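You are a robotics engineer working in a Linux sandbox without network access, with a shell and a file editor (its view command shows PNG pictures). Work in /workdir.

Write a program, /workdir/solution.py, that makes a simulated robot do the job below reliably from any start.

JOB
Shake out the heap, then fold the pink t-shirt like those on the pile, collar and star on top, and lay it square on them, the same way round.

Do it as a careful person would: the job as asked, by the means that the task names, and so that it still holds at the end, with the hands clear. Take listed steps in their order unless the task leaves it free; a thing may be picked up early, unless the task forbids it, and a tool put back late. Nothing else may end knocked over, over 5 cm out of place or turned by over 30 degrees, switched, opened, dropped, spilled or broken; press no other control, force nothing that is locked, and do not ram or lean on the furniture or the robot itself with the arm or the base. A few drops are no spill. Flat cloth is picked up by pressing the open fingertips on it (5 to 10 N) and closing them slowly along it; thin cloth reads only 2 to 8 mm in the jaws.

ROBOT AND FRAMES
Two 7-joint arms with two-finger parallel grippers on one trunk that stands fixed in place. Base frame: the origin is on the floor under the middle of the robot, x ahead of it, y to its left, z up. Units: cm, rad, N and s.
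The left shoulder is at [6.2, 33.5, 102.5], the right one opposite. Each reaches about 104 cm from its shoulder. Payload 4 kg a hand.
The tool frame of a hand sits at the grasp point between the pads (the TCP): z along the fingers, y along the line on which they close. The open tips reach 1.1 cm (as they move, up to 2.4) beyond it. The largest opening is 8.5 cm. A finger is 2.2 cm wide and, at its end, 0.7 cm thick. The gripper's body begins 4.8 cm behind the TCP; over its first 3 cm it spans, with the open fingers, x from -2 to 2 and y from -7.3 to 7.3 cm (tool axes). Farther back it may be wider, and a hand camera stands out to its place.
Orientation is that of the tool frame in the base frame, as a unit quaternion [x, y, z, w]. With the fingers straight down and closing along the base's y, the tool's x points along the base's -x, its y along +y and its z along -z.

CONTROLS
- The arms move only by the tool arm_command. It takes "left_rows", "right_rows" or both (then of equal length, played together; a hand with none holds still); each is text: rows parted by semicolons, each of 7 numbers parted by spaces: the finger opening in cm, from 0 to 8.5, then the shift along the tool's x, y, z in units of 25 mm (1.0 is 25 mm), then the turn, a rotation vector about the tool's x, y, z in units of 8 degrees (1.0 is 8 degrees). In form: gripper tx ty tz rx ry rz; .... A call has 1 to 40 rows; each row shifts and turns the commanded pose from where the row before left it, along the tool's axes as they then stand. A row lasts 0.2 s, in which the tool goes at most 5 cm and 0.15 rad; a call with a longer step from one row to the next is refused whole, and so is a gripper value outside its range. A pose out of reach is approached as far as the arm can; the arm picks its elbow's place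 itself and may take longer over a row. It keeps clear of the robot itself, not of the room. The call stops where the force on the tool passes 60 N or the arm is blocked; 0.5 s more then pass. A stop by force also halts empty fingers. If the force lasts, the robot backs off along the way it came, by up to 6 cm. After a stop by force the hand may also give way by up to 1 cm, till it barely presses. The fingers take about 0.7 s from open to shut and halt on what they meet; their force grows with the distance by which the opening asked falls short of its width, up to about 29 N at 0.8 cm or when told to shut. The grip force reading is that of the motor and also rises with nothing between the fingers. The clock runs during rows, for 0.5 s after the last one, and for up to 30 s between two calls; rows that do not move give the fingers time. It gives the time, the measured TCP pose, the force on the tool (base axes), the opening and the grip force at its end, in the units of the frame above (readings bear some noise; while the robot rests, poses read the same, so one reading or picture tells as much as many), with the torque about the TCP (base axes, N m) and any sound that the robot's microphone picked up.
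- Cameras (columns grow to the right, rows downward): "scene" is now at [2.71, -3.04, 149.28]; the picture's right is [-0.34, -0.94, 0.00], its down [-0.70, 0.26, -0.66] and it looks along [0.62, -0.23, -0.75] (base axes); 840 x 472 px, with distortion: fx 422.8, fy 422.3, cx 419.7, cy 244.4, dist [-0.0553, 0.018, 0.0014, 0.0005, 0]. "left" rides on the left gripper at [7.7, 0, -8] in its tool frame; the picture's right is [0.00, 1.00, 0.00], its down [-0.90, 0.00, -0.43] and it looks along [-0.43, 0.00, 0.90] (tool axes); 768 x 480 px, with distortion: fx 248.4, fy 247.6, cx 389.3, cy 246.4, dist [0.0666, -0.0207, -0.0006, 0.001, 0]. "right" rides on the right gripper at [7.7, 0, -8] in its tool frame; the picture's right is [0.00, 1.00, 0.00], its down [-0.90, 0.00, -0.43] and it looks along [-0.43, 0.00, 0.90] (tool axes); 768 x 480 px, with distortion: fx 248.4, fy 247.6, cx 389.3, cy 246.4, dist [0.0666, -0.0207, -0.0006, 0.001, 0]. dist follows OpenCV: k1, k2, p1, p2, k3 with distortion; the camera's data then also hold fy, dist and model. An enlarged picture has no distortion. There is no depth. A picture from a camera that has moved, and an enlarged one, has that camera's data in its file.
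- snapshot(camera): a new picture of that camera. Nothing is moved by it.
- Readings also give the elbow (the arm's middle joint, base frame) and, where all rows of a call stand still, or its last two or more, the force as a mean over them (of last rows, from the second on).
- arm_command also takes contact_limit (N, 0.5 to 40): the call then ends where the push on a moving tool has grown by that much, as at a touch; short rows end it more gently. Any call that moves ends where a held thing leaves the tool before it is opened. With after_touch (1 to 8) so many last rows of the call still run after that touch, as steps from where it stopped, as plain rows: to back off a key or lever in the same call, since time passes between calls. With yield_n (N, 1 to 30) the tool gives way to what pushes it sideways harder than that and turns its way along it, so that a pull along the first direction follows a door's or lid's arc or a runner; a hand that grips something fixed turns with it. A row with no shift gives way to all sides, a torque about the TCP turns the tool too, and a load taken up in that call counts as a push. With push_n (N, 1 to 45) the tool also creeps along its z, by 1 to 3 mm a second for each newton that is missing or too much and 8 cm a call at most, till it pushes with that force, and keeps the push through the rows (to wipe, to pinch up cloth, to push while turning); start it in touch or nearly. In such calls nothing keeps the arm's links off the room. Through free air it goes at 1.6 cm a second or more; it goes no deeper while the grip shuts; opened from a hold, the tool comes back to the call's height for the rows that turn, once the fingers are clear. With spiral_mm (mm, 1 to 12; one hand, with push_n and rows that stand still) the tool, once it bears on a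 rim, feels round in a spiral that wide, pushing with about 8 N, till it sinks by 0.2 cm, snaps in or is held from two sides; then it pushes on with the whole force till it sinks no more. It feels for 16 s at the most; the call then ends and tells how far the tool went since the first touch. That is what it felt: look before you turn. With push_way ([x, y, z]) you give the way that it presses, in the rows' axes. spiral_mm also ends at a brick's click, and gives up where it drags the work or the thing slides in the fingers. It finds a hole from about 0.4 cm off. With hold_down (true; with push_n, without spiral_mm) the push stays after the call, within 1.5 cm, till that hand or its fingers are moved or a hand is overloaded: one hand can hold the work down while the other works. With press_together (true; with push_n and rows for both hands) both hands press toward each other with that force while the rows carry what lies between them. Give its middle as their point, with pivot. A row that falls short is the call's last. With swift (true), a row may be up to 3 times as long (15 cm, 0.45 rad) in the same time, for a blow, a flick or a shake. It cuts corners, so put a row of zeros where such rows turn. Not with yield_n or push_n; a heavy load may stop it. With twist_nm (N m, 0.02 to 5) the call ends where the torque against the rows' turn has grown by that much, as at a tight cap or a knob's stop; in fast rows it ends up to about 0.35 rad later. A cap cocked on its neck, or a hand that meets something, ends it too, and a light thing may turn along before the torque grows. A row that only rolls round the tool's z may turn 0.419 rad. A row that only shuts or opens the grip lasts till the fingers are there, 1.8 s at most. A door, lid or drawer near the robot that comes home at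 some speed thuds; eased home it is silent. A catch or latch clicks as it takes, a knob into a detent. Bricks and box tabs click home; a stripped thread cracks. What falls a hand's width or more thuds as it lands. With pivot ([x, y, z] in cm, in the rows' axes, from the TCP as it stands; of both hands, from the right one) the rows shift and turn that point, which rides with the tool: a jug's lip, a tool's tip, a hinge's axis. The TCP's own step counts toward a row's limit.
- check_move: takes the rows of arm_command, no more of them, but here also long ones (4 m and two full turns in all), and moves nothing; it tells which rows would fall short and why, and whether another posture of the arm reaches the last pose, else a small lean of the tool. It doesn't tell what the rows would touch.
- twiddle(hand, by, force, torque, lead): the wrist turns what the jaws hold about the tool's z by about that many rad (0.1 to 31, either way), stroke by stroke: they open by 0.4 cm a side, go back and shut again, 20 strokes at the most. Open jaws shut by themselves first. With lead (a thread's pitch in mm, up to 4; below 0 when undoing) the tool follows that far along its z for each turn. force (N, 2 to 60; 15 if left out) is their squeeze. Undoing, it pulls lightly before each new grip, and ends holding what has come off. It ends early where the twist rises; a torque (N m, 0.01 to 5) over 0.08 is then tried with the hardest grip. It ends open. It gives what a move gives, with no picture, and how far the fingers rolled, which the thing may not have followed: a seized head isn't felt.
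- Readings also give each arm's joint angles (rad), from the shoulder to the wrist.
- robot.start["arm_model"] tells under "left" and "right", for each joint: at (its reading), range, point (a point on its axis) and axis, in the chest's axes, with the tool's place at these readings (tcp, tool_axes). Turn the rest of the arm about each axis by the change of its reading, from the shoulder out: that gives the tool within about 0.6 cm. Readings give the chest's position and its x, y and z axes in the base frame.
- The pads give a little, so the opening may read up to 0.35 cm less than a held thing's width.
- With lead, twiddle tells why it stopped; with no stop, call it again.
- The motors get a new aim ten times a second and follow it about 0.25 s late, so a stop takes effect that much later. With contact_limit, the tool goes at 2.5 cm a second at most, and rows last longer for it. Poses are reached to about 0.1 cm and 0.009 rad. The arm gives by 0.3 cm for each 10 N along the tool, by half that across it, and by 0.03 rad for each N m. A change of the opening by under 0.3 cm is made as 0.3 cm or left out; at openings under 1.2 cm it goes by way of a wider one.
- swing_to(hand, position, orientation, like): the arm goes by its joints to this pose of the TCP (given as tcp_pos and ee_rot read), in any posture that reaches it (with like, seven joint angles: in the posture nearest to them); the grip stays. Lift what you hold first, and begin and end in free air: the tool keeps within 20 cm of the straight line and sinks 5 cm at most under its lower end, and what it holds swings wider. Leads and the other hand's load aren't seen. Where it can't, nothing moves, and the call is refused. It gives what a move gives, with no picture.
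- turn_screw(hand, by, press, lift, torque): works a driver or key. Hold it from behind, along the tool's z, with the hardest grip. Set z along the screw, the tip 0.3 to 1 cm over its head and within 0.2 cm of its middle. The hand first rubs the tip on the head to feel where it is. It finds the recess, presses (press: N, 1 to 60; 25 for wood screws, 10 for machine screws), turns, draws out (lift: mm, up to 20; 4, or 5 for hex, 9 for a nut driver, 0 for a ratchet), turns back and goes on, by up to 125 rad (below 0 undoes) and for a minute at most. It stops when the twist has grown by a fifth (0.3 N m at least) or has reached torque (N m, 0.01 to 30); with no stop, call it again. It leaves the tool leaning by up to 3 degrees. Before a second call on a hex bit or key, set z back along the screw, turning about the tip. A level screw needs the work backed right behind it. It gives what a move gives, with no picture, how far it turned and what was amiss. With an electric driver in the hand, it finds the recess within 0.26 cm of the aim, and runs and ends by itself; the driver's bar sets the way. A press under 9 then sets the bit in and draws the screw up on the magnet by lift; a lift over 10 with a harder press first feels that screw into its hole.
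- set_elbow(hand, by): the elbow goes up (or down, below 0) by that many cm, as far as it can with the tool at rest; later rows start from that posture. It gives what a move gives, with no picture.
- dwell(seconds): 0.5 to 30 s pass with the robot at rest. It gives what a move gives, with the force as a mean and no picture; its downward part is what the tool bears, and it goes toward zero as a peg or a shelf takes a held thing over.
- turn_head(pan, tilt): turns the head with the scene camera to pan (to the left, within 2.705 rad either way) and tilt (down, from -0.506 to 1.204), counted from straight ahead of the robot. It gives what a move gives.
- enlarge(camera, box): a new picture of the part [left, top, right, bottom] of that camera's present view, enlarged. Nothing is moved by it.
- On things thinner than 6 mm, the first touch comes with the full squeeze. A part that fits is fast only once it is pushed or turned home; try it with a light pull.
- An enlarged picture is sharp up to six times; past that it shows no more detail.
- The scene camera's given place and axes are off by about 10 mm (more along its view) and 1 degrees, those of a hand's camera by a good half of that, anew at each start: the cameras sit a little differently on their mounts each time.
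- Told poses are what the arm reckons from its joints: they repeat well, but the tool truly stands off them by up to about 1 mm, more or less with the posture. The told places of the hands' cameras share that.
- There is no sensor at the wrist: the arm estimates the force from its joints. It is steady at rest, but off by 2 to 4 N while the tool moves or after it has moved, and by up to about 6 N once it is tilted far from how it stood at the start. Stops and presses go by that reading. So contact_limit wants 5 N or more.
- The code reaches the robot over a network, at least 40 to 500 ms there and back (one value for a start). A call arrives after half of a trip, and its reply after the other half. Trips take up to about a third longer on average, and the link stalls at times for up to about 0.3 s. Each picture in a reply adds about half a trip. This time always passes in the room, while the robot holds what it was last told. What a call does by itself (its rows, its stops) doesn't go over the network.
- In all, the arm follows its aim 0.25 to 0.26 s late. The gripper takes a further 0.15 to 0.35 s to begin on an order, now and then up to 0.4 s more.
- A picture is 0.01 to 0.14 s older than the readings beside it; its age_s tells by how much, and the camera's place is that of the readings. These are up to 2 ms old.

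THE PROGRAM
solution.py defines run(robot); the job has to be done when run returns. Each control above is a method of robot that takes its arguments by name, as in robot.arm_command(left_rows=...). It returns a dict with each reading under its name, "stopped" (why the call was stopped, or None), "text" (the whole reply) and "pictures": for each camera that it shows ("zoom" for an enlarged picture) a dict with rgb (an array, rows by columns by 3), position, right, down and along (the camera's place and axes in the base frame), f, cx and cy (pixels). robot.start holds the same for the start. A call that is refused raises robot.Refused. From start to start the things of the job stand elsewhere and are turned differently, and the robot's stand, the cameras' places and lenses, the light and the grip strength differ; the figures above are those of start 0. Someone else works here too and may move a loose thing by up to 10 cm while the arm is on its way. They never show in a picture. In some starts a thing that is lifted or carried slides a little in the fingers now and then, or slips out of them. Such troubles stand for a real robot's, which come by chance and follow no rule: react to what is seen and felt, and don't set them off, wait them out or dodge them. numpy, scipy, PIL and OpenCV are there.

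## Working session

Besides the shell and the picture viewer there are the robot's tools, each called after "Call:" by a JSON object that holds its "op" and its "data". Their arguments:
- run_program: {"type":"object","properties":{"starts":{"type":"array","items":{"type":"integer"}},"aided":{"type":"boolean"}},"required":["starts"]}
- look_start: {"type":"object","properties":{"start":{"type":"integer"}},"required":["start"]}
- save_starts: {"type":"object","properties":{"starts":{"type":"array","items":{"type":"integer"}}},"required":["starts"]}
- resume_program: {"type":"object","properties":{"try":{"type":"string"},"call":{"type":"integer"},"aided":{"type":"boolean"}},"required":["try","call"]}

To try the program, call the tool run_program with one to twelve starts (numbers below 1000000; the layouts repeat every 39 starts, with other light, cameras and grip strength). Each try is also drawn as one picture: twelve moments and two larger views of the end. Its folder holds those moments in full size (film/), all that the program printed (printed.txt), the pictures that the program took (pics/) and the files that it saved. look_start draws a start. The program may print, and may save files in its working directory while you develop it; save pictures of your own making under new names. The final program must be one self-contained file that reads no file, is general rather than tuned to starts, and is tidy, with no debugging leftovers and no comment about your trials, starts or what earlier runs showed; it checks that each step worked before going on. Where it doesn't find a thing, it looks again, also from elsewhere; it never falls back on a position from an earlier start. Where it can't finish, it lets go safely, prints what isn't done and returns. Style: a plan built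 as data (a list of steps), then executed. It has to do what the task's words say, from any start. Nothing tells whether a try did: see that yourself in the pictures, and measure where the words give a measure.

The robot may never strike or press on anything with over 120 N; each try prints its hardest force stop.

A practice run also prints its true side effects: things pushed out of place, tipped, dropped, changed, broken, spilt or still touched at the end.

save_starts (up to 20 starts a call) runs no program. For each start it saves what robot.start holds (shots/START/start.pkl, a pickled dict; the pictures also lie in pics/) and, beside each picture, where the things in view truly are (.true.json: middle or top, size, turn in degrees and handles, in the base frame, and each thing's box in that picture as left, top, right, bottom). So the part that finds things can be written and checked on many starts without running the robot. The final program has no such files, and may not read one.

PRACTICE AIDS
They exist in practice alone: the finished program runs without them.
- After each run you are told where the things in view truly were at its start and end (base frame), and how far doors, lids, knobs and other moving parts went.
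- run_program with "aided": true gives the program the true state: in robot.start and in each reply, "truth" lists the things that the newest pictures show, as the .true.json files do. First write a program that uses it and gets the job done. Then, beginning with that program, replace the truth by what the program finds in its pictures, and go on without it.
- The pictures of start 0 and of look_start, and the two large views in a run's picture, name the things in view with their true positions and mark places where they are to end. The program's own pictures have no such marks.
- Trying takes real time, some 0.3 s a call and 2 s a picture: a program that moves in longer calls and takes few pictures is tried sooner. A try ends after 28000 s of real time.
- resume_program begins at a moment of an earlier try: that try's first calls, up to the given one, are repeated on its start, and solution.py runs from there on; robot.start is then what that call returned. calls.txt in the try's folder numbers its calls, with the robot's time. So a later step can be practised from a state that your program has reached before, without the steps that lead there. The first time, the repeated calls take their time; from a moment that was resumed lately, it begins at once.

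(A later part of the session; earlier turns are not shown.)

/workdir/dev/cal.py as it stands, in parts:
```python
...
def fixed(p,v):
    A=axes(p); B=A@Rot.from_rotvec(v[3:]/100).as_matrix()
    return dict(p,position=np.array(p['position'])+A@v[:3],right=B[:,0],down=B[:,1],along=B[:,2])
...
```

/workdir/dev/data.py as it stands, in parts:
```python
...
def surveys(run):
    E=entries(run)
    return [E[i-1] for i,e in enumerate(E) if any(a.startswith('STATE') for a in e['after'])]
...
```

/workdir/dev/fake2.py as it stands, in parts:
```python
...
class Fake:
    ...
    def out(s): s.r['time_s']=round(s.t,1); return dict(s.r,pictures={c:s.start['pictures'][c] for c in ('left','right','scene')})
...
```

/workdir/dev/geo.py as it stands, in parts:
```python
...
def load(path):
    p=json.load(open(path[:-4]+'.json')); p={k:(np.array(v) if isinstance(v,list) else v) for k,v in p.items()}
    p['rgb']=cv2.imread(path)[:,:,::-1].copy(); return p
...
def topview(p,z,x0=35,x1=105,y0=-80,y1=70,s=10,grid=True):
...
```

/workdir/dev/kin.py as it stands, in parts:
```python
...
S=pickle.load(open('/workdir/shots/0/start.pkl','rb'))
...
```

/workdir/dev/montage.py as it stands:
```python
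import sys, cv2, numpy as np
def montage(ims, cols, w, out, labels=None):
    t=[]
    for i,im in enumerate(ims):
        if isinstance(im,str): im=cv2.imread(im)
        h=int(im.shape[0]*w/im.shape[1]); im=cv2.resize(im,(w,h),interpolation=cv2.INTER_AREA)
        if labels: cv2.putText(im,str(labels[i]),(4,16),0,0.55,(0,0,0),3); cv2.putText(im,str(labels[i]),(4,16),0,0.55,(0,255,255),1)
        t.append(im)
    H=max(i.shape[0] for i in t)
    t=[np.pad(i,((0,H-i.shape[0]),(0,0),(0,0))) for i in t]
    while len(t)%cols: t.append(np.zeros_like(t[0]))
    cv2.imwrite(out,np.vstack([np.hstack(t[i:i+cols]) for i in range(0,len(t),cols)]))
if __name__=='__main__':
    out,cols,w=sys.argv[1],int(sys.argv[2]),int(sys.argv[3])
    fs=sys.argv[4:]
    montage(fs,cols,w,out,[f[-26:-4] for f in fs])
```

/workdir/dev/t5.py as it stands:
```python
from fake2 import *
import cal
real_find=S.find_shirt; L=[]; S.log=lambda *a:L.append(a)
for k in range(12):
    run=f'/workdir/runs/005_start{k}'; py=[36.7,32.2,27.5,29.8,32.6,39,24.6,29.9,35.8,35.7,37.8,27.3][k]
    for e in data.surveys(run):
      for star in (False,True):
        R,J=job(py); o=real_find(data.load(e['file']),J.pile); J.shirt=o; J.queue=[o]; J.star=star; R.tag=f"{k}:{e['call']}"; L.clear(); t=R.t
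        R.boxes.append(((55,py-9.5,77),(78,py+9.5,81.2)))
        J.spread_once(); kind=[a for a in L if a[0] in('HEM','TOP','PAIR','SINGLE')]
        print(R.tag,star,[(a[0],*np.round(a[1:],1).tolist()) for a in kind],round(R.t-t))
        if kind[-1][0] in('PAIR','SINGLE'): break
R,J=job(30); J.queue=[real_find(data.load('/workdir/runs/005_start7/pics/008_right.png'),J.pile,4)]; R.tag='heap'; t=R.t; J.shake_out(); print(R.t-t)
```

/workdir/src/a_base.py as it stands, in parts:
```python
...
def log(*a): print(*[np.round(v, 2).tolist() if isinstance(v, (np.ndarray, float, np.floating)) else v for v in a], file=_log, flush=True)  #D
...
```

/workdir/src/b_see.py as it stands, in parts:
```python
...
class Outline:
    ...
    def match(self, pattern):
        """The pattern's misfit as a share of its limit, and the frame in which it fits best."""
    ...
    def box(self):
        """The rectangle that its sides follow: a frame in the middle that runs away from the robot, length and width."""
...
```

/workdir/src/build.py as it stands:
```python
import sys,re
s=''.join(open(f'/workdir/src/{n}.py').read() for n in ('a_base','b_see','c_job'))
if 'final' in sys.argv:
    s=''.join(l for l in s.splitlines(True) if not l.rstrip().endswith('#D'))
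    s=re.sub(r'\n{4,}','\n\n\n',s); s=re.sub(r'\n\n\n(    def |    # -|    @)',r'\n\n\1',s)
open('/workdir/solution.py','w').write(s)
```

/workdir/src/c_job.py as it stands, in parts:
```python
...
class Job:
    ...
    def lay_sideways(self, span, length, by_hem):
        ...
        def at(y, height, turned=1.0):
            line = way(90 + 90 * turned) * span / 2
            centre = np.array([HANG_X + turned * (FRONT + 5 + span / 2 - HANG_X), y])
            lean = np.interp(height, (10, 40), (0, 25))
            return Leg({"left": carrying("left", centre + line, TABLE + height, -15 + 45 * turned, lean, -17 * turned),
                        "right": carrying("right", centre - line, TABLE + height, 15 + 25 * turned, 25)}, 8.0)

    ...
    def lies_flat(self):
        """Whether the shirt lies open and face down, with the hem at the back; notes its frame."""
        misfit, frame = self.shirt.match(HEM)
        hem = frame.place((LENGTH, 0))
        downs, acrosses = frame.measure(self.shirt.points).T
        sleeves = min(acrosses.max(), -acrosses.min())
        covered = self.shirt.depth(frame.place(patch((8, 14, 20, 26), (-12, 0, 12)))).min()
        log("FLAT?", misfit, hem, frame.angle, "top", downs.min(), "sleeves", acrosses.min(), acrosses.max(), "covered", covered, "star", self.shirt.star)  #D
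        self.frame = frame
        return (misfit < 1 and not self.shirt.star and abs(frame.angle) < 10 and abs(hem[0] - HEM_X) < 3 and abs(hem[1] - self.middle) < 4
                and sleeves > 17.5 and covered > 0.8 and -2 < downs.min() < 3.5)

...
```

```bash
cd /workdir/src; python - <<'E'
s=open('c_job.py').read()
s=s.replace("lean, -17 * turned)","lean, np.interp(y, (-26, 8), (-35, -15)) * turned)")
s=s.replace("abs(hem[1] - self.middle) < 4","-1.8 < hem[1] - self.middle < 3.5")
open('c_job.py','w').write(s)
E
python build.py; cd ../dev; python t5.py | grep '!!!' | cut -c1-150
cat > t7.py <<'E'
from fake2 import *
run='/workdir/runs/005_start7'
seq=[data.load(run+f'/pics/{n}_left.png') for n in ('000','003','007')]
Sv=[data.load(e['file']) for e in data.surveys(run)]
import random
class F(Fake):
    lost=set()
    def snapshot(s,camera):
        r=s.out()
        if camera=='left': r['pictures']['left']=s.pics.pop(0) if s.pics else random.choice(Sv)
        return r
    def arm_command(s,**k):
        held=[h for h in S.HANDS if s.r[h+'_finger_gap']==.3]
        if held and random.random()<.15:
            for a in list(k):
                if 'rows' in a: n=k[a].count(';')+1
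            n=random.randint(1,n); k={a:(';'.join(v.split(';')[:n]) if 'rows' in a else v) for a,v in k.items()}
            r=Fake.arm_command(s,**k); h=random.choice(held)
            if s.r[h+'_finger_gap']==.3: s.r[h+'_finger_gap']=0.
            return dict(s.out(),stopped='slip')
        return Fake.arm_command(s,**k)
S.pile_top=lambda a,b:81.; S.HEM_X=90.; fp=S.find_pile; S.find_pile=lambda p,t:fp(seq[2],t); S.mount_error=lambda p:np.zeros(6); S.TIME_ALLOWED=400
S.EXTRACTOR=((73.0, -58.0, 77), (95.0, -31.5, 84.5))
S.log=lambda *a: print(*a) if a[0] in('TROUBLE',) else None
for i in range(4):
    random.seed(i); R=F(7); R.pics=seq+[seq[1],Sv[2]]; S.run(R); print('end',R.t)
E
python t7.py | cut -c1-150
```

```text
   !!! 5:38 room 0.3 left 4 [91.0, 14.0, 89.0] [0.34, 1.16, 0.27, 0.57, -0.06, 0.85, -0.32]
   !!! 5:38 room 0.3 left 0 [91.0, 14.0, 83.0] [0.35, 1.22, 0.27, 0.66, -0.06, 0.7, -0.34]
TROUBLE spread the shirt face down an arm stopped on its way, or the cloth slipped
TROUBLE spread the shirt face down an arm stopped on its way, or the cloth slipped
TROUBLE spread the shirt face down an arm stopped on its way, or the cloth slipped
TROUBLE spread the shirt face down an arm stopped on its way, or the cloth slipped
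TROUBLE spread the shirt face down an arm stopped on its way, or the cloth slipped
TROUBLE spread the shirt face down an arm stopped on its way, or the cloth slipped
Not done: spread the shirt face down; fold the right side in; fold the left side in; fold the hem to the collar; lay it on the pile; take the hands aw
end 314.4999999999999
TROUBLE spread the shirt face down an arm stopped on its way, or the cloth slipped
TROUBLE spread the shirt face down an arm stopped on its way, or the cloth slipped
TROUBLE spread the shirt face down an arm stopped on its way, or the cloth slipped
TROUBLE spread the shirt face down an arm stopped on its way, or the cloth slipped
TROUBLE spread the shirt face down an arm stopped on its way, or the cloth slipped
TROUBLE spread the shirt face down an arm stopped on its way, or the cloth slipped
Not done: spread the shirt face down; fold the right side in; fold the left side in; fold the hem to the collar; lay it on the pile; take the hands aw
end 311.7
TROUBLE shake out the heap an arm stopped on its way, or the cloth slipped
TROUBLE spread the shirt face down an arm stopped on its way, or the cloth slipped
TROUBLE spread the shirt face down an arm stopped on its way, or the cloth slipped
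TROUBLE spread the shirt face down an arm stopped on its way, or the cloth slipped
TROUBLE spread the shirt face down an arm stopped on its way, or the cloth slipped
TROUBLE spread the shirt face down an arm stopped on its way, or the cloth slipped
TROUBLE spread the shirt face down an arm stopped on its way, or the cloth slipped
Not done: spread the shirt face down; fold the right side in; fold the left side in; fold the hem to the collar; lay it on the pile; take the hands aw
end 305.90000000000003
TROUBLE shake out the heap an arm stopped on its way, or the cloth slipped
TROUBLE spread the shirt face down an arm stopped on its way, or the cloth slipped
TROUBLE spread the shirt face down an arm stopped on its way, or the cloth slipped
TROUBLE spread the shirt face down an arm stopped on its way, or the cloth slipped
TROUBLE spread the shirt face down an arm stopped on its way, or the cloth slipped
TROUBLE spread the shirt face down an arm stopped on its way, or the cloth slipped
TROUBLE spread the shirt face down an arm stopped on its way, or the cloth slipped
TROUBLE spread the shirt face down an arm stopped on its way, or the cloth slipped
Not done: spread the shirt face down; fold the right side in; fold the left side in; fold the hem to the collar; lay it on the pile; take the hands aw
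end 311.6999999999999
```

```bash
cd /workdir; ls runs | tail -5; python src/build.py; python -c "import ast;ast.parse(open('/workdir/solution.py').read());print('ok')"; wc -l solution.py
```

```text
005_start5
005_start6
005_start7
005_start8
005_start9
ok
1045 solution.py
```

Call:
{"op": "run_program", "data": {"starts": [12,13,14,15,16,17,18,19,20,21,22,23], "aided": true}}

```text
start 12: the program ran to its end; ended at 188 s after 116 calls; force stops 0; side effects: none; picture: runs/006_start12/film.png
truly, at the start (base frame, cm): pink t-shirt middle [64.0, -25.5, 79.7], its own corners (two of the hem, then the upper outer ends) [[64.5, -24.5, 77.1], [59.7, -27.9, 77.1], [56.4, -30.1, 77.2], [71.6, -20.3, 77.1]], the middle of its top edge [53.3, -25.3, 77.3], 24% lying open; dust extractor switch middle [73.1, -54.0, 79.9], turned to -18.0 degrees (shut -18.0, open 18.0); green towel middle [66.1, -65.9, 79.7], its own corners [[68.4, -59.2, 77.3], [55.0, -66.3, 77.3], [56.1, -64.7, 81.3], [81.4, -66.7, 80.5]], 23% lying open; worn gel swatch middle [84.2, -40.5, 84.7], turned -90.0 degrees; dust extractor drawer middle [81.1, -40.5, 78.9], slid to -0.0 (shut 0.0, open 16.0); dust filter middle [82.2, -40.5, 79.8], turned -90.0 degrees
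truly, at the end (base frame, cm): pink t-shirt middle [54.5, 28.4, 75.9], its own corners (two of the hem, then the upper outer ends) [[73.6, 34.4, 84.1], [70.1, 24.3, 81.9], [44.8, 19.3, 66.4], [46.2, 35.6, 69.8]], the middle of its top edge [48.7, 29.0, 60.0], 38% lying open; folded pink t-shirt middle [67.1, 28.6, 80.1], turned -82.0 degrees; folded pink t-shirt middle [67.1, 29.4, 78.0], turned -85.0 degrees; dust extractor switch middle [73.1, -54.0, 79.9], turned to -18.0 degrees (shut -18.0, open 18.0); make-up mirror middle [88.2, 40.5, 99.5], turned -90.0 degrees; green towel middle [66.1, -65.9, 79.7], its own corners [[68.4, -59.2, 77.3], [55.0, -66.3, 77.3], [56.1, -64.7, 81.3], [81.4, -66.7, 80.5]], 23% lying open; worn gel swatch middle [84.2, -40.5, 84.7], turned -90.0 degrees
truly, parts that move: dust extractor switch turns from -18 (shut) to 18 (open) degrees: -18 at the start, -18 to -18 on the way, -18 at the end; dust extractor drawer slides from 0 (shut) to 160 (open) mm: -0 at the start, -0 to -0 on the way, -0 at the end; make-up mirror switch turns from -18 (shut) to 18 (open) degrees: -18 at the start, -18 to -18 on the way, -18 at the end; nail cupboard right door turns from 0 (shut) to 100 (open) degrees: 0 at the start, 0 to 0 on the way, 0 at the end; nail drill switch slides from 0 (shut) to 12 (open) mm: -0 at the start, -0 to -0 on the way, -0 at the end; wax heater dial turns from 0 (shut) to 180 (open) degrees: 0 at the start, 0 to 0 on the way, 0 at the end

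start 13: the program ran to its end; ended at 146 s after 72 calls; force stops 0; side effects: none; picture: runs/006_start13/film.png
truly, at the start (base frame, cm): pink t-shirt middle [61.8, -26.0, 79.8], its own corners (two of the hem, then the upper outer ends) [[55.8, -23.2, 77.2], [57.3, -32.2, 77.2], [59.8, -35.4, 77.1], [58.7, -17.2, 77.1]], the middle of its top edge [71.3, -29.7, 77.2], 20% lying open
truly, at the end (base frame, cm): pink t-shirt middle [61.9, -14.1, 77.6], its own corners (two of the hem, then the upper outer ends) [[73.1, -11.1, 78.7], [55.5, 11.2, 77.9], [77.1, -0.2, 77.8], [56.4, -40.0, 77.6]], the middle of its top edge [72.6, -25.4, 77.3], 55% lying open; dust extractor switch middle [73.1, -54.0, 79.9], turned to -18.0 degrees (shut -18.0, open 18.0); green towel middle [66.1, -66.0, 79.7], its own corners [[68.4, -59.3, 77.3], [55.0, -66.3, 77.3], [56.0, -64.8, 81.3], [81.4, -66.7, 80.4]], 23% lying open; worn gel swatch middle [84.2, -40.5, 84.7], turned -90.0 degrees
truly, parts that move: dust extractor switch turns from -18 (shut) to 18 (open) degrees: -18 at the start, -18 to -18 on the way, -18 at the end; dust extractor drawer slides from 0 (shut) to 160 (open) mm: -0 at the start, -0 to -0 on the way, -0 at the end; make-up mirror switch turns from -18 (shut) to 18 (open) degrees: -18 at the start, -18 to -18 on the way, -18 at the end; nail drill switch slides from 0 (shut) to 12 (open) mm: -0 at the start, -0 to -0 on the way, -0 at the end; nail cupboard right door turns from 0 (shut) to 100 (open) degrees: 0 at the start, 0 to 0 on the way, 0 at the end
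Not done: spread the shirt face down; fold the right side in; fold the left side in; fold the hem to the collar; lay it on the pile; take the hands away

start 14: the program ran to its end; ended at 189 s after 103 calls; force stops 0; side effects: none; picture: runs/006_start14/film.png
truly, at the start (base frame, cm): pink t-shirt middle [62.1, -25.6, 79.8], its own corners (two of the hem, then the upper outer ends) [[57.7, -20.7, 77.2], [55.5, -29.6, 77.2], [56.6, -33.5, 77.1], [62.7, -16.3, 77.1]], the middle of its top edge [69.4, -32.7, 77.2], 20% lying open; dust extractor switch middle [73.1, -54.0, 79.9], turned to -18.0 degrees (shut -18.0, open 18.0); green towel middle [66.1, -65.9, 79.7], its own corners [[68.4, -59.2, 77.3], [55.0, -66.3, 77.3], [56.1, -64.7, 81.3], [81.4, -66.7, 80.4]], 23% lying open
truly, at the end (base frame, cm): pink t-shirt middle [68.9, 32.4, 82.8], its own corners (two of the hem, then the upper outer ends) [[77.3, 40.5, 77.3], [81.1, 28.1, 78.9], [66.0, 22.1, 83.0], [61.3, 41.2, 82.1]], the middle of its top edge [75.1, 32.0, 83.8], 26% lying open; folded pink t-shirt middle [67.3, 32.1, 80.1], turned -86.0 degrees; folded pink t-shirt middle [67.3, 32.6, 78.0], turned -89.0 degrees; dust extractor switch middle [73.1, -54.0, 79.9], turned to -18.0 degrees (shut -18.0, open 18.0); make-up mirror middle [88.2, 40.5, 99.5], turned -90.0 degrees; green towel middle [66.1, -65.9, 79.7], its own corners [[68.4, -59.2, 77.3], [55.0, -66.3, 77.3], [56.1, -64.7, 81.3], [81.4, -66.7, 80.4]], 23% lying open; worn gel swatch middle [84.2, -40.5, 84.7], turned -90.0 degrees
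truly, parts that move: dust extractor switch turns from -18 (shut) to 18 (open) degrees: -18 at the start, -18 to -18 on the way, -18 at the end; dust extractor drawer slides from 0 (shut) to 160 (open) mm: -0 at the start, -0 to -0 on the way, -0 at the end; make-up mirror switch turns from -18 (shut) to 18 (open) degrees: -18 at the start, -18 to -18 on the way, -18 at the end; nail cupboard right door turns from 0 (shut) to 100 (open) degrees: 0 at the start, 0 to 0 on the way, 0 at the end; wax heater dial turns from 0 (shut) to 180 (open) degrees: 0 at the start, 0 to 0 on the way, 0 at the end

start 15: the program ran to its end; ended at 150 s after 76 calls; force stops 0; side effects: none; picture: runs/006_start15/film.png
truly, at the start (base frame, cm): pink t-shirt middle [64.3, -26.0, 79.7], its own corners (two of the hem, then the upper outer ends) [[65.0, -25.2, 77.1], [59.4, -26.9, 77.1], [55.5, -27.9, 77.2], [73.1, -23.5, 77.1]], the middle of its top edge [54.2, -22.4, 77.3], 24% lying open; green towel middle [66.1, -66.0, 79.7], its own corners [[68.4, -59.3, 77.3], [55.0, -66.3, 77.3], [56.0, -64.8, 81.3], [81.4, -66.7, 80.5]], 23% lying open; dust extractor switch middle [73.1, -54.0, 79.9], turned to -18.0 degrees (shut -18.0, open 18.0); folded pink t-shirt middle [67.5, 24.7, 80.1], turned -83.0 degrees; folded pink t-shirt middle [67.5, 25.5, 78.0], turned -86.0 degrees; blank swatch middle [60.2, -88.5, 77.7], turned -90.0 degrees; nail drill switch middle [85.4, -71.5, 87.0], slid to -0.0 (shut 0.0, open 1.2); gel pot middle [71.2, -87.5, 78.4], turned -90.0 degrees; nail drill middle [87.0, -71.5, 87.8], turned -90.0 degrees; worn gel swatch middle [84.2, -40.5, 84.7], turned -90.0 degrees; dust extractor drawer middle [81.1, -40.5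, 78.9], slid to -0.0 (shut 0.0, open 16.0); dust extractor middle [84.2, -43.5, 80.7], turned -90.0 degrees; dust filter middle [82.2, -40.5, 79.8], turned -90.0 degrees
truly, at the end (base frame, cm): pink t-shirt middle [72.2, -6.6, 77.5], its own corners (two of the hem, then the upper outer ends) [[85.7, 7.8, 77.1], [88.2, -19.6, 77.4], [60.3, -28.6, 78.2], [61.0, 10.6, 78.9]], the middle of its top edge [52.8, -5.8, 77.2], 83% lying open; dust extractor switch middle [73.1, -54.0, 79.9], turned to -18.0 degrees (shut -18.0, open 18.0); green towel middle [66.1, -66.0, 79.7], its own corners [[68.4, -59.3, 77.3], [55.0, -66.3, 77.3], [56.0, -64.8, 81.3], [81.4, -66.7, 80.5]], 23% lying open; worn gel swatch middle [84.2, -40.5, 84.7], turned -90.0 degrees
truly, parts that move: dust extractor switch turns from -18 (shut) to 18 (open) degrees: -18 at the start, -18 to -18 on the way, -18 at the end; nail drill switch slides from 0 (shut) to 12 (open) mm: -0 at the start, -0 to -0 on the way, -0 at the end; dust extractor drawer slides from 0 (shut) to 160 (open) mm: -0 at the start, -0 to -0 on the way, -0 at the end; make-up mirror switch turns from -18 (shut) to 18 (open) degrees: -18 at the start, -18 to -18 on the way, -18 at the end; nail cupboard right door turns from 0 (shut) to 100 (open) degrees: 0 at the start, 0 to 0 on the way, 0 at the end
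Not done: spread the shirt face down; fold the right side in; fold the left side in; fold the hem to the collar; lay it on the pile; take the hands away

start 16: the program ran to its end; ended at 143 s after 66 calls; force stops 0; side effects: none; picture: runs/006_start16/film.png
truly, at the start (base frame, cm): pink t-shirt middle [62.1, -27.5, 79.8], its own corners (two of the hem, then the upper outer ends) [[59.4, -33.4, 77.2], [68.5, -31.9, 77.2], [71.6, -29.3, 77.1], [53.4, -30.6, 77.1]], the middle of its top edge [65.7, -17.9, 77.2], 20% lying open; dust extractor switch middle [73.1, -54.0, 79.9], turned to -18.0 degrees (shut -18.0, open 18.0); green towel middle [66.1, -66.0, 79.7], its own corners [[68.4, -59.3, 77.3], [55.0, -66.3, 77.3], [56.0, -64.8, 81.3], [81.4, -66.7, 80.4]], 23% lying open; worn gel swatch middle [84.2, -40.5, 84.7], turned -90.0 degrees; dust extractor drawer middle [81.1, -40.5, 78.9], slid to -0.0 (shut 0.0, open 16.0); dust filter middle [82.2, -40.5, 79.8], turned -90.0 degrees
truly, at the end (base frame, cm): pink t-shirt middle [65.6, -11.8, 77.6], its own corners (two of the hem, then the upper outer ends) [[79.8, 6.4, 77.2], [58.0, 10.9, 77.6], [71.8, -16.8, 79.1], [81.9, -27.0, 77.5]], the middle of its top edge [56.2, -30.1, 78.0], 67% lying open; dust extractor switch middle [73.1, -54.0, 79.9], turned to -18.0 degrees (shut -18.0, open 18.0); green towel middle [66.1, -66.0, 79.7], its own corners [[68.4, -59.3, 77.3], [55.0, -66.3, 77.3], [56.0, -64.8, 81.3], [81.4, -66.7, 80.4]], 23% lying open; worn gel swatch middle [84.2, -40.5, 84.7], turned -90.0 degrees
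truly, parts that move: dust extractor switch turns from -18 (shut) to 18 (open) degrees: -18 at the start, -18 to -18 on the way, -18 at the end; dust extractor drawer slides from 0 (shut) to 160 (open) mm: -0 at the start, -0 to -0 on the way, -0 at the end; make-up mirror switch turns from -18 (shut) to 18 (open) degrees: -18 at the start, -18 to -18 on the way, -18 at the end; nail cupboard right door turns from 0 (shut) to 100 (open) degrees: 0 at the start, 0 to 0 on the way, 0 at the end; nail drill switch slides from 0 (shut) to 12 (open) mm: -0 at the start, -0 to -0 on the way, -0 at the end
Not done: spread the shirt face down; fold the right side in; fold the left side in; fold the hem to the collar; lay it on the pile; take the hands away

start 17: the program ran to its end; ended at 141 s after 66 calls; force stops 0; side effects: none; picture: runs/006_start17/film.png
truly, at the start (base frame, cm): pink t-shirt middle [62.9, -25.4, 79.8], its own corners (two of the hem, then the upper outer ends) [[63.7, -18.9, 77.2], [55.6, -23.2, 77.2], [53.4, -26.6, 77.1], [70.3, -19.8, 77.1]], the middle of its top edge [62.5, -35.6, 77.2], 20% lying open; folded pink t-shirt middle [65.7, 27.9, 80.1], turned -89.0 degrees; dust extractor switch middle [73.1, -54.0, 79.9], turned to -18.0 degrees (shut -18.0, open 18.0); green towel middle [66.1, -65.9, 79.7], its own corners [[68.4, -59.2, 77.3], [55.0, -66.3, 77.3], [56.1, -64.7, 81.3], [81.4, -66.7, 80.4]], 23% lying open; folded pink t-shirt middle [65.6, 28.2, 78.0], turned -91.0 degrees; worn gel swatch middle [84.2, -40.5, 84.7], turned -90.0 degrees; dust extractor drawer middle [81.1, -40.5, 78.9], slid to -0.0 (shut 0.0, open 16.0); dust filter middle [82.2, -40.5, 79.8], turned -90.0 degrees
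truly, at the end (base frame, cm): pink t-shirt middle [68.4, -8.2, 77.5], its own corners (two of the hem, then the upper outer ends) [[89.3, 7.1, 78.4], [86.8, -16.9, 78.5], [55.9, -28.5, 77.4], [55.3, 10.3, 79.4]], the middle of its top edge [48.4, -8.9, 76.4], 87% lying open; dust extractor switch middle [73.1, -54.0, 79.9], turned to -18.0 degrees (shut -18.0, open 18.0); green towel middle [66.1, -65.9, 79.7], its own corners [[68.4, -59.2, 77.3], [55.0, -66.3, 77.3], [56.1, -64.7, 81.3], [81.4, -66.7, 80.4]], 23% lying open; worn gel swatch middle [84.2, -40.5, 84.7], turned -90.0 degrees
truly, parts that move: dust extractor switch turns from -18 (shut) to 18 (open) degrees: -18 at the start, -18 to -18 on the way, -18 at the end; dust extractor drawer slides from 0 (shut) to 160 (open) mm: -0 at the start, -0 to -0 on the way, -0 at the end; make-up mirror switch turns from -18 (shut) to 18 (open) degrees: -18 at the start, -18 to -18 on the way, -18 at the end; nail cupboard right door turns from 0 (shut) to 100 (open) degrees: 0 at the start, 0 to 0 on the way, 0 at the end; nail drill switch slides from 0 (shut) to 12 (open) mm: -0 at the start, -0 to -0 on the way, -0 at the end
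Not done: spread the shirt face down; fold the right side in; fold the left side in; fold the hem to the collar; lay it on the pile; take the hands away

start 18: the program ran to its end; ended at 199 s after 98 calls; force stops 0; side effects: none; picture: runs/006_start18/film.png
truly, at the start (base frame, cm): pink t-shirt middle [64.4, -26.6, 79.7], its own corners (two of the hem, then the upper outer ends) [[65.4, -26.1, 77.1], [59.5, -25.7, 77.1], [55.5, -25.2, 77.2], [73.5, -27.4, 77.1]], the middle of its top edge [56.3, -19.6, 77.3], 24% lying open; green towel middle [66.1, -65.9, 79.7], its own corners [[68.4, -59.2, 77.3], [55.0, -66.3, 77.3], [56.1, -64.7, 81.3], [81.4, -66.7, 80.5]], 23% lying open; dust extractor switch middle [73.1, -54.0, 79.9], turned to -18.0 degrees (shut -18.0, open 18.0); worn gel swatch middle [84.2, -40.5, 84.7], turned -90.0 degrees; dust extractor drawer middle [81.1, -40.5, 78.9], slid to -0.0 (shut 0.0, open 16.0); dust filter middle [82.2, -40.5, 79.8], turned -90.0 degrees
truly, at the end (base frame, cm): pink t-shirt middle [67.9, -3.7, 78.0], its own corners (two of the hem, then the upper outer ends) [[90.2, 0.5, 78.6], [89.2, -4.1, 78.4], [55.9, -7.0, 77.9], [57.4, -2.8, 80.2]], the middle of its top edge [48.9, -3.7, 76.2], 41% lying open; dust extractor switch middle [73.1, -54.0, 79.9], turned to -18.0 degrees (shut -18.0, open 18.0); green towel middle [66.1, -65.9, 79.7], its own corners [[68.4, -59.2, 77.3], [55.0, -66.3, 77.3], [56.1, -64.7, 81.3], [81.4, -66.7, 80.5]], 23% lying open; worn gel swatch middle [84.2, -40.5, 84.7], turned -90.0 degrees
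truly, parts that move: dust extractor switch turns from -18 (shut) to 18 (open) degrees: -18 at the start, -18 to -18 on the way, -18 at the end; dust extractor drawer slides from 0 (shut) to 160 (open) mm: -0 at the start, -0 to -0 on the way, -0 at the end; make-up mirror switch turns from -18 (shut) to 18 (open) degrees: -18 at the start, -18 to -18 on the way, -18 at the end; nail cupboard right door turns from 0 (shut) to 100 (open) degrees: 0 at the start, 0 to 0 on the way, 0 at the end
Not done: spread the shirt face down; fold the right side in; fold the left side in; fold the hem to the collar; lay it on the pile; take the hands away

start 19: the program ran to its end; ended at 150 s after 56 calls; force stops 0; side effects: none; picture: runs/006_start19/film.png
truly, at the start (base frame, cm): pink t-shirt middle [62.0, -27.4, 79.8], its own corners (two of the hem, then the upper outer ends) [[58.8, -33.1, 77.2], [67.9, -32.4, 77.2], [71.3, -30.1, 77.1], [53.0, -29.7, 77.1]], the middle of its top edge [66.5, -18.2, 77.2], 20% lying open; dust extractor switch middle [73.1, -54.0, 79.9], turned to -18.0 degrees (shut -18.0, open 18.0)
truly, at the end (base frame, cm): pink t-shirt middle [72.0, -3.7, 77.5], its own corners (two of the hem, then the upper outer ends) [[87.6, 8.6, 80.1], [90.4, -17.2, 78.1], [57.3, -13.8, 78.8], [63.1, 10.6, 78.8]], the middle of its top edge [52.4, -0.6, 77.2], 82% lying open; dust extractor switch middle [73.2, -54.3, 79.9], turned to -18.0 degrees (shut -18.0, open 18.0); green towel middle [66.1, -66.0, 79.7], its own corners [[68.4, -59.3, 77.3], [55.0, -66.3, 77.3], [56.0, -64.8, 81.3], [81.4, -66.7, 80.4]], 23% lying open; worn gel swatch middle [84.3, -40.8, 84.7], turned -90.0 degrees
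truly, parts that move: dust extractor switch turns from -18 (shut) to 18 (open) degrees: -18 at the start, -18 to -18 on the way, -18 at the end; dust extractor drawer slides from 0 (shut) to 160 (open) mm: -0 at the start, -0 to 0.1 on the way, 0.1 at the end; make-up mirror switch turns from -18 (shut) to 18 (open) degrees: -18 at the start, -18 to -18 on the way, -18 at the end; nail cupboard right door turns from 0 (shut) to 100 (open) degrees: 0 at the start, 0 to 0 on the way, 0 at the end; nail drill switch slides from 0 (shut) to 12 (open) mm: -0 at the start, -0 to -0 on the way, -0 at the end
Not done: spread the shirt face down; fold the right side in; fold the left side in; fold the hem to the collar; lay it on the pile; take the hands away

start 20: the program ran to its end; ended at 140 s after 66 calls; force stops 0; side effects: none; picture: runs/006_start20/film.png
truly, at the start (base frame, cm): pink t-shirt middle [63.3, -25.6, 79.8], its own corners (two of the hem, then the upper outer ends) [[66.4, -19.9, 77.2], [57.3, -20.8, 77.2], [54.0, -23.2, 77.1], [72.3, -23.0, 77.1]], the middle of its top edge [59.1, -34.9, 77.2], 21% lying open; dust extractor switch middle [73.1, -54.0, 79.9], turned to -18.0 degrees (shut -18.0, open 18.0); green towel middle [66.1, -66.0, 79.7], its own corners [[68.4, -59.3, 77.3], [55.0, -66.3, 77.3], [56.0, -64.8, 81.3], [81.4, -66.7, 80.4]], 23% lying open; worn gel swatch middle [84.2, -40.5, 84.7], turned -90.0 degrees; dust extractor drawer middle [81.1, -40.5, 78.9], slid to -0.0 (shut 0.0, open 16.0); dust filter middle [82.2, -40.5, 79.8], turned -90.0 degrees; dust extractor middle [84.2, -43.5, 80.7], turned -90.0 degrees
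truly, at the end (base frame, cm): pink t-shirt middle [70.1, -6.6, 77.5], its own corners (two of the hem, then the upper outer ends) [[85.6, 6.5, 77.7], [90.3, -19.1, 77.2], [63.0, -24.1, 77.1], [58.6, 7.7, 78.4]], the middle of its top edge [50.6, -6.6, 77.2], 86% lying open; dust extractor switch middle [73.1, -54.0, 79.9], turned to -18.0 degrees (shut -18.0, open 18.0); green towel middle [66.1, -66.0, 79.7], its own corners [[68.4, -59.3, 77.3], [55.0, -66.3, 77.3], [56.0, -64.8, 81.3], [81.4, -66.7, 80.4]], 23% lying open; worn gel swatch middle [84.2, -40.5, 84.7], turned -90.0 degrees
truly, parts that move: dust extractor switch turns from -18 (shut) to 18 (open) degrees: -18 at the start, -18 to -18 on the way, -18 at the end; dust extractor drawer slides from 0 (shut) to 160 (open) mm: -0 at the start, -0 to -0 on the way, 0 at the end; make-up mirror switch turns from -18 (shut) to 18 (open) degrees: -18 at the start, -18 to -18 on the way, -18 at the end; nail cupboard right door turns from 0 (shut) to 100 (open) degrees: 0 at the start, 0 to 0 on the way, 0 at the end; nail drill switch slides from 0 (shut) to 12 (open) mm: -0 at the start, -0 to -0 on the way, -0 at the end
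Not done: spread the shirt face down; fold the right side in; fold the left side in; fold the hem to the collar; lay it on the pile; take the hands away

start 21: the program ran to its end; ended at 152 s after 76 calls; force stops 0; side effects: none; picture: runs/006_start21/film.png
truly, at the start (base frame, cm): pink t-shirt middle [62.3, -28.2, 79.7], its own corners (two of the hem, then the upper outer ends) [[62.6, -29.2, 77.1], [64.1, -23.6, 77.1], [65.2, -19.7, 77.2], [59.8, -37.0, 77.1]], the middle of its top edge [70.6, -21.4, 77.3], 24% lying open; dust extractor switch middle [73.1, -54.0, 79.9], turned to -18.0 degrees (shut -18.0, open 18.0); green towel middle [66.1, -66.0, 79.7], its own corners [[68.4, -59.3, 77.3], [55.0, -66.3, 77.3], [56.0, -64.8, 81.3], [81.4, -66.7, 80.5]], 23% lying open
truly, at the end (base frame, cm): pink t-shirt middle [64.6, -5.4, 77.7], its own corners (two of the hem, then the upper outer ends) [[87.2, 7.8, 77.3], [83.0, -21.4, 78.3], [55.4, -21.5, 78.9], [58.8, 13.8, 77.1]], the middle of its top edge [59.0, -4.7, 77.6], 74% lying open; dust extractor switch middle [73.1, -54.0, 79.9], turned to -18.0 degrees (shut -18.0, open 18.0); green towel middle [66.1, -66.0, 79.7], its own corners [[68.4, -59.3, 77.3], [55.0, -66.3, 77.3], [56.0, -64.8, 81.3], [81.4, -66.7, 80.5]], 23% lying open; worn gel swatch middle [84.2, -40.5, 84.7], turned -90.0 degrees
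truly, parts that move: dust extractor switch turns from -18 (shut) to 18 (open) degrees: -18 at the start, -18 to -18 on the way, -18 at the end; dust extractor drawer slides from 0 (shut) to 160 (open) mm: -0 at the start, -0 to -0 on the way, -0 at the end; make-up mirror switch turns from -18 (shut) to 18 (open) degrees: -18 at the start, -18 to -18 on the way, -18 at the end; nail cupboard right door turns from 0 (shut) to 100 (open) degrees: 0 at the start, 0 to 0 on the way, 0 at the end; nail drill switch slides from 0 (shut) to 12 (open) mm: -0 at the start, -0 to -0 on the way, -0 at the end
Not done: spread the shirt face down; fold the right side in; fold the left side in; fold the hem to the collar; lay it on the pile; take the hands away

start 22: the program ran to its end; ended at 27 s after 39 calls; force stops 0; side effects: none; picture: runs/006_start22/film.png
truly, at the start (base frame, cm): pink t-shirt middle [62.7, -24.8, 79.7], its own corners (two of the hem, then the upper outer ends) [[62.2, -23.9, 77.1], [62.0, -29.7, 77.1], [61.8, -33.7, 77.2], [63.1, -15.7, 77.1]], the middle of its top edge [56.1, -33.3, 77.3], 24% lying open
truly, at the end (base frame, cm): pink t-shirt middle [62.7, -24.8, 79.7], its own corners (two of the hem, then the upper outer ends) [[62.2, -23.9, 77.1], [62.0, -29.7, 77.1], [61.8, -33.7, 77.2], [63.1, -15.7, 77.1]], the middle of its top edge [56.1, -33.3, 77.3], 24% lying open; folded pink t-shirt middle [67.6, 29.4, 80.1], turned -81.0 degrees; folded pink t-shirt middle [67.6, 30.3, 78.0], turned -84.0 degrees; dust extractor switch middle [73.1, -54.0, 79.9], turned to -18.0 degrees (shut -18.0, open 18.0); worn gel swatch middle [84.2, -40.5, 84.7], turned -90.0 degrees
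truly, parts that move: dust extractor switch turns from -18 (shut) to 18 (open) degrees: -18 at the start, -18 to -18 on the way, -18 at the end
Not done: find the pile; shake out the heap; shake it by a corner; spread the shirt face down; fold the right side in; fold the left side in; fold the hem to the collar; lay it on the pile; take the hands away

start 23: the program ran to its end; ended at 251 s after 154 calls; force stops 0; side effects: none; picture: runs/006_start23/film.png
truly, at the start (base frame, cm): pink t-shirt middle [61.4, -27.6, 79.7], its own corners (two of the hem, then the upper outer ends) [[61.0, -28.6, 77.1], [65.6, -25.0, 77.1], [68.8, -22.7, 77.2], [54.0, -33.1, 77.1]], the middle of its top edge [72.1, -27.3, 77.3], 24% lying open; dust extractor switch middle [73.1, -54.0, 79.9], turned to -18.0 degrees (shut -18.0, open 18.0); green towel middle [66.1, -66.0, 79.7], its own corners [[68.4, -59.3, 77.3], [55.0, -66.3, 77.3], [56.0, -64.8, 81.3], [81.4, -66.7, 80.5]], 23% lying open; worn gel swatch middle [84.2, -40.5, 84.7], turned -90.0 degrees; dust extractor drawer middle [81.1, -40.5, 78.9], slid to -0.0 (shut 0.0, open 16.0); folded pink t-shirt middle [67.1, 35.9, 80.1], turned -97.0 degrees; dust filter middle [82.2, -40.5, 79.8], turned -90.0 degrees
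truly, at the end (base frame, cm): pink t-shirt middle [54.4, 37.9, 74.4], its own corners (two of the hem, then the upper outer ends) [[73.2, 45.2, 79.5], [69.0, 26.6, 83.0], [48.8, 21.1, 64.8], [51.0, 51.7, 65.4]], the middle of its top edge [48.1, 38.9, 57.7], 46% lying open; folded pink t-shirt middle [67.1, 35.8, 80.1], turned -97.0 degrees; folded pink t-shirt middle [66.9, 35.6, 78.0], turned -100.0 degrees; dust extractor switch middle [73.1, -54.0, 79.9], turned to -18.0 degrees (shut -18.0, open 18.0); make-up mirror middle [88.2, 40.5, 99.5], turned -90.0 degrees; green towel middle [66.1, -66.0, 79.7], its own corners [[68.4, -59.3, 77.3], [55.0, -66.3, 77.3], [56.0, -64.8, 81.3], [81.4, -66.7, 80.5]], 23% lying open; worn gel swatch middle [84.2, -40.5, 84.7], turned -90.0 degrees
truly, parts that move: dust extractor switch turns from -18 (shut) to 18 (open) degrees: -18 at the start, -18 to -18 on the way, -18 at the end; dust extractor drawer slides from 0 (shut) to 160 (open) mm: -0 at the start, -0 to -0 on the way, -0 at the end; make-up mirror switch turns from -18 (shut) to 18 (open) degrees: -18 at the start, -18 to -18 on the way, -18 at the end; nail cupboard right door turns from 0 (shut) to 100 (open) degrees: 0 at the start, 0 to 0 on the way, 0 at the end; wax heater dial turns from 0 (shut) to 180 (open) degrees: 0 at the start, 0 to 0 on the way, 0 at the end
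```

```bash
cd /workdir; for k in $(seq 12 23); do echo "=== $k"; grep -h "^VARIANT\|^TROUBLE\|^HEM\|^TOP\|^PAIR\|^SINGLE\|^SPAN\|^HANG\|^STEP fold\|^STEP lay\|^STEP spr" runs/006_start$k/log.txt | sed 's/STEP spread the shirt face down/@/; s/an arm stopped on its way, or the cloth slipped/stopped/; s/spread the shirt face down/spread/' | tr '\n' '|' | cut -c1-900; echo; done; grep -h "mount\|^pile" runs/006_start22/log.txt | head -4
```

```text
=== 12
VARIANT two W 12|HANG 22.25 False|HANG 55.5 False|@ 45.6|PAIR 44.23|SPAN 49.84|HANG 33.75 True|TOP 0.55 0.62|SPAN 32.67|HANG 42.5 False|HEM 0.37 1.24|SPAN 26.82|HANG 43.0 False|STEP fold the right side in 112.6|STEP fold the left side in 127.5|STEP fold the hem to the collar 141.6|STEP lay it on the pile 161.2|

=== 13
VARIANT one W 12|HANG 40.25 False|HANG 52.5 False|@ 44.6|PAIR 41.47|SPAN 45.93|HANG 23.75 True|PAIR 39.32|TROUBLE spread a hand has no cloth in it|@ 77.4|PAIR 43.01|SPAN 44.82|HANG 24.0 True|PAIR 37.87|SPAN 39.93|HANG 33.0 False|PAIR 40.33|SPAN 49.93|HANG 32.0 True|

=== 14
VARIANT two Z 8|HANG 38.75 False|HANG 43.75 False|@ 48.8|PAIR 42.89|SPAN 43.24|HANG 36.75 False|HEM 0.85 1.65|SPAN 25.33|HANG 47.0 True|HEM 0.47 1.46|SPAN 25.41|HANG 44.0 False|STEP fold the right side in 119.5|STEP fold the left side in 135.9|STEP fold the hem to the collar 151.7|STEP lay it on the pile 151.7|

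=== 15
VARIANT one Z 8|HANG 20.75 False|HANG 49.25 False|@ 46.2|PAIR 42.94|SPAN 46.38|HANG 29.75 True|TOP 0.46 0.67|SPAN 30.6|HANG 39.0 False|HEM 0.46 1.67|SPAN 23.42|HANG 38.75 False|TOP 0.88 0.33|SPAN 27.11|HANG 27.0 False|HEM 0.39 1.08|SPAN 25.02|HANG 35.0 False|

=== 16
VARIANT two W 12|HANG 40.0 False|HANG 48.75 False|@ 46.6|PAIR 37.42|SPAN 40.2|HANG 19.5 True|PAIR 39.14|SPAN 40.79|HANG 31.5 False|PAIR 43.25|SPAN 46.2|HANG 24.75 False|PAIR 40.1|SPAN 41.52|HANG 30.0 False|

=== 17
VARIANT one W 12|HANG 29.75 False|HANG 55.25 False|@ 48.9|PAIR 42.37|SPAN 45.87|HANG 25.0 False|PAIR 44.72|SPAN 48.61|HANG 27.5 True|TOP 0.36 1.02|SPAN 31.93|HANG 40.0 False|HEM 0.73 2.13|SPAN 24.41|HANG 44.5 False|

=== 18
VARIANT two W 25|HANG 24.75 False|HANG 54.0 False|@ 51.8|PAIR 42.82|SPAN 46.9|HANG 17.0 False|PAIR 30.08|SPAN 31.97|HANG 43.25 True|HEM 0.78 12.35|TOP 0.73 3.49|SPAN 28.75|HANG 38.75 True|HEM 0.61 0.79|SPAN 25.94|HANG 45.25 False|STEP fold the right side in 147.4|STEP fold the left side in 166.7|STEP fold the hem to the collar 184.6|TROUBLE fold the hem to the collar a hand has no cloth in it|@ 197.4|

=== 19
VARIANT one W 25|HANG 42.0 False|HANG 53.25 False|@ 58.3|PAIR 44.25|SPAN 46.6|HANG 30.0 False|HEM 0.51 8.04|SPAN 26.83|HANG 42.0 True|HEM 0.63 1.46|SPAN 25.26|HANG 39.75 False|

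=== 20
VARIANT two Z 18|HANG 32.25 False|HANG 49.25 False|@ 48.1|PAIR 40.74|SPAN 47.31|HANG 22.25 True|TOP 0.73 0.85|SPAN 31.23|HANG 38.25 False|HEM 0.6 2.46|SPAN 25.44|HANG 40.25 False|TOP 0.5 0.36|SPAN 33.38|HANG 29.25 False|

=== 21
VARIANT one Z 18|HANG 29.5 False|HANG 46.5 False|@ 42.8|PAIR 38.4|SPAN 42.06|HANG 17.0 False|PAIR 28.66|SPAN 32.13|HANG 43.25 True|HEM 0.92 0.84|SPAN 24.73|HANG 33.75 True|PAIR 38.2|SPAN 44.18|HANG 22.25 False|TOP 0.67 0.87|SPAN 30.56|HANG 38.5 True|

=== 22
VARIANT two W 25|TROUBLE find the pile stopped|TROUBLE find the pile stopped|TROUBLE find the pile stopped|TROUBLE find the pile stopped|TROUBLE find the pile stopped|TROUBLE find the pile stopped|TROUBLE find the pile stopped|TROUBLE find the pile stopped|TROUBLE find the pile stopped|TROUBLE find the pile stopped|TROUBLE find the pile stopped|TROUBLE find the pile stopped|TROUBLE find the pile stopped|

=== 23
VARIANT one W 25|HANG 28.0 False|HANG 51.0 False|@ 46.3|PAIR 39.13|SPAN 40.94|HANG 23.75 False|PAIR 35.85|SPAN 37.13|HANG 27.0 False|PAIR 37.27|SPAN 40.91|HANG 36.25 False|TOP 0.61 1.05|SPAN 31.97|HANG 39.0 True|HEM 0.57 0.78|SPAN 27.24|HANG 43.25 False|STEP fold the right side in 154.1|STEP fold the left side in 181.2|STEP fold the hem to the collar 202.7|STEP lay it on the pile 220.9|
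```

```bash
cd /workdir/dev; cat > data2.py <<'E'
import re,glob,os,json,sys,numpy as np,cv2
sys.path.insert(0,'/workdir/dev'); sys.path.insert(0,'/workdir')
from geo import load,topview,project
from montage import montage
from cal import fixed
def entries(run):
    pics=sorted(f for f in glob.glob(run+'/pics/*.png') if not os.path.basename(f).startswith('000'))
    out=[];i=0;T=None;before=[];err=np.zeros(6);step=''
    for ln in open(run+'/log.txt'):
        ln=ln.rstrip()
        m=re.match(r'  T (\d+) (\w+) (\[\[.*?\]\]) (\[.*?\]) (\S+) (\S+)',ln)
        if m: T=dict(C=np.array(json.loads(m[3])),N=np.array(json.loads(m[4])),open=float(m[5]),top=float(m[6])); continue
        m=re.match(r'  P (\d+) (\w+) (\w+)',ln)
        if m:
            out.append(dict(call=int(m[1]),kind=m[2],cam=m[3],file=pics[i],after=[],before=before,err=err,step=step,**(T or {}))); i+=1; T=None; before=out[-1]['after']
        else:
            if ln.startswith('mount'): err=np.array(json.loads(ln[6:ln.index(']')+1]))
            if ln.startswith('STEP'): step=ln[5:]
            if out: out[-1]['after'].append(ln)
    return out
def surveys(run):
    E=entries(run); out=[]
    for i,e in enumerate(E):
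        if any(a.startswith('SURVEY') for a in e['after']):
            s=E[i-1] if e['cam']=='scene' else e; s['log']=e['after']; out.append(s)
    return out
def pic(e): 
    p=load(e['file']); return fixed(p,e['err']) if e['cam']=='left' and e['kind']=='snapshot' else p
def marked(e,z=77.5,s=5,box=(42,98,-42,22)):
    im=topview(pic(e),z,*box,s=s,grid=False); c=lambda q:(int((box[3]-q[1])*s),int((box[1]-q[0])*s))
    if 'C' in e:
        for k,q in enumerate(list(e['C'])+[e['N']]): cv2.circle(im,c(q),3,[(255,0,0),(255,0,0),(0,255,0),(0,255,0),(0,255,255)][k],-1 if q[2]>77.45 else 1)
    for a in e.get('log',[]):
        if a.startswith('PINCH'):
            for v in eval(a[6:]).values(): cv2.drawMarker(im,c(v[0]),(0,0,0),1,9,2)
    return im
def label(e): return f"{e['call']} "+' '.join(a.split()[0] for a in e.get('log',[]) if a.split()[0] in('HEM','TOP','PAIR','SINGLE','TROUBLE'))
def story(runs,out,cols=8,w=230,pick=lambda e:True):
    ims=[];lab=[]
    for run in runs:
        S=[e for e in surveys(run) if pick(e)]
        for e in S: ims.append(marked(e)); lab.append(run.split('start')[-1]+':'+label(e))
        while len(ims)%cols: ims.append(np.zeros_like(ims[0])); lab.append('')
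    montage(ims,cols,w,out,lab)
E
python -c "
from data2 import *
sp=lambda e: not e['step'].startswith(('fold','lay'))
story([f'/workdir/runs/006_start{k}' for k in (12,13,14,15,16,17)],'/workdir/view/a.png',pick=sp)
story([f'/workdir/runs/006_start{k}' for k in (18,19,20,21,23)],'/workdir/view/b.png',pick=sp)"
```

```text
(no output)
```

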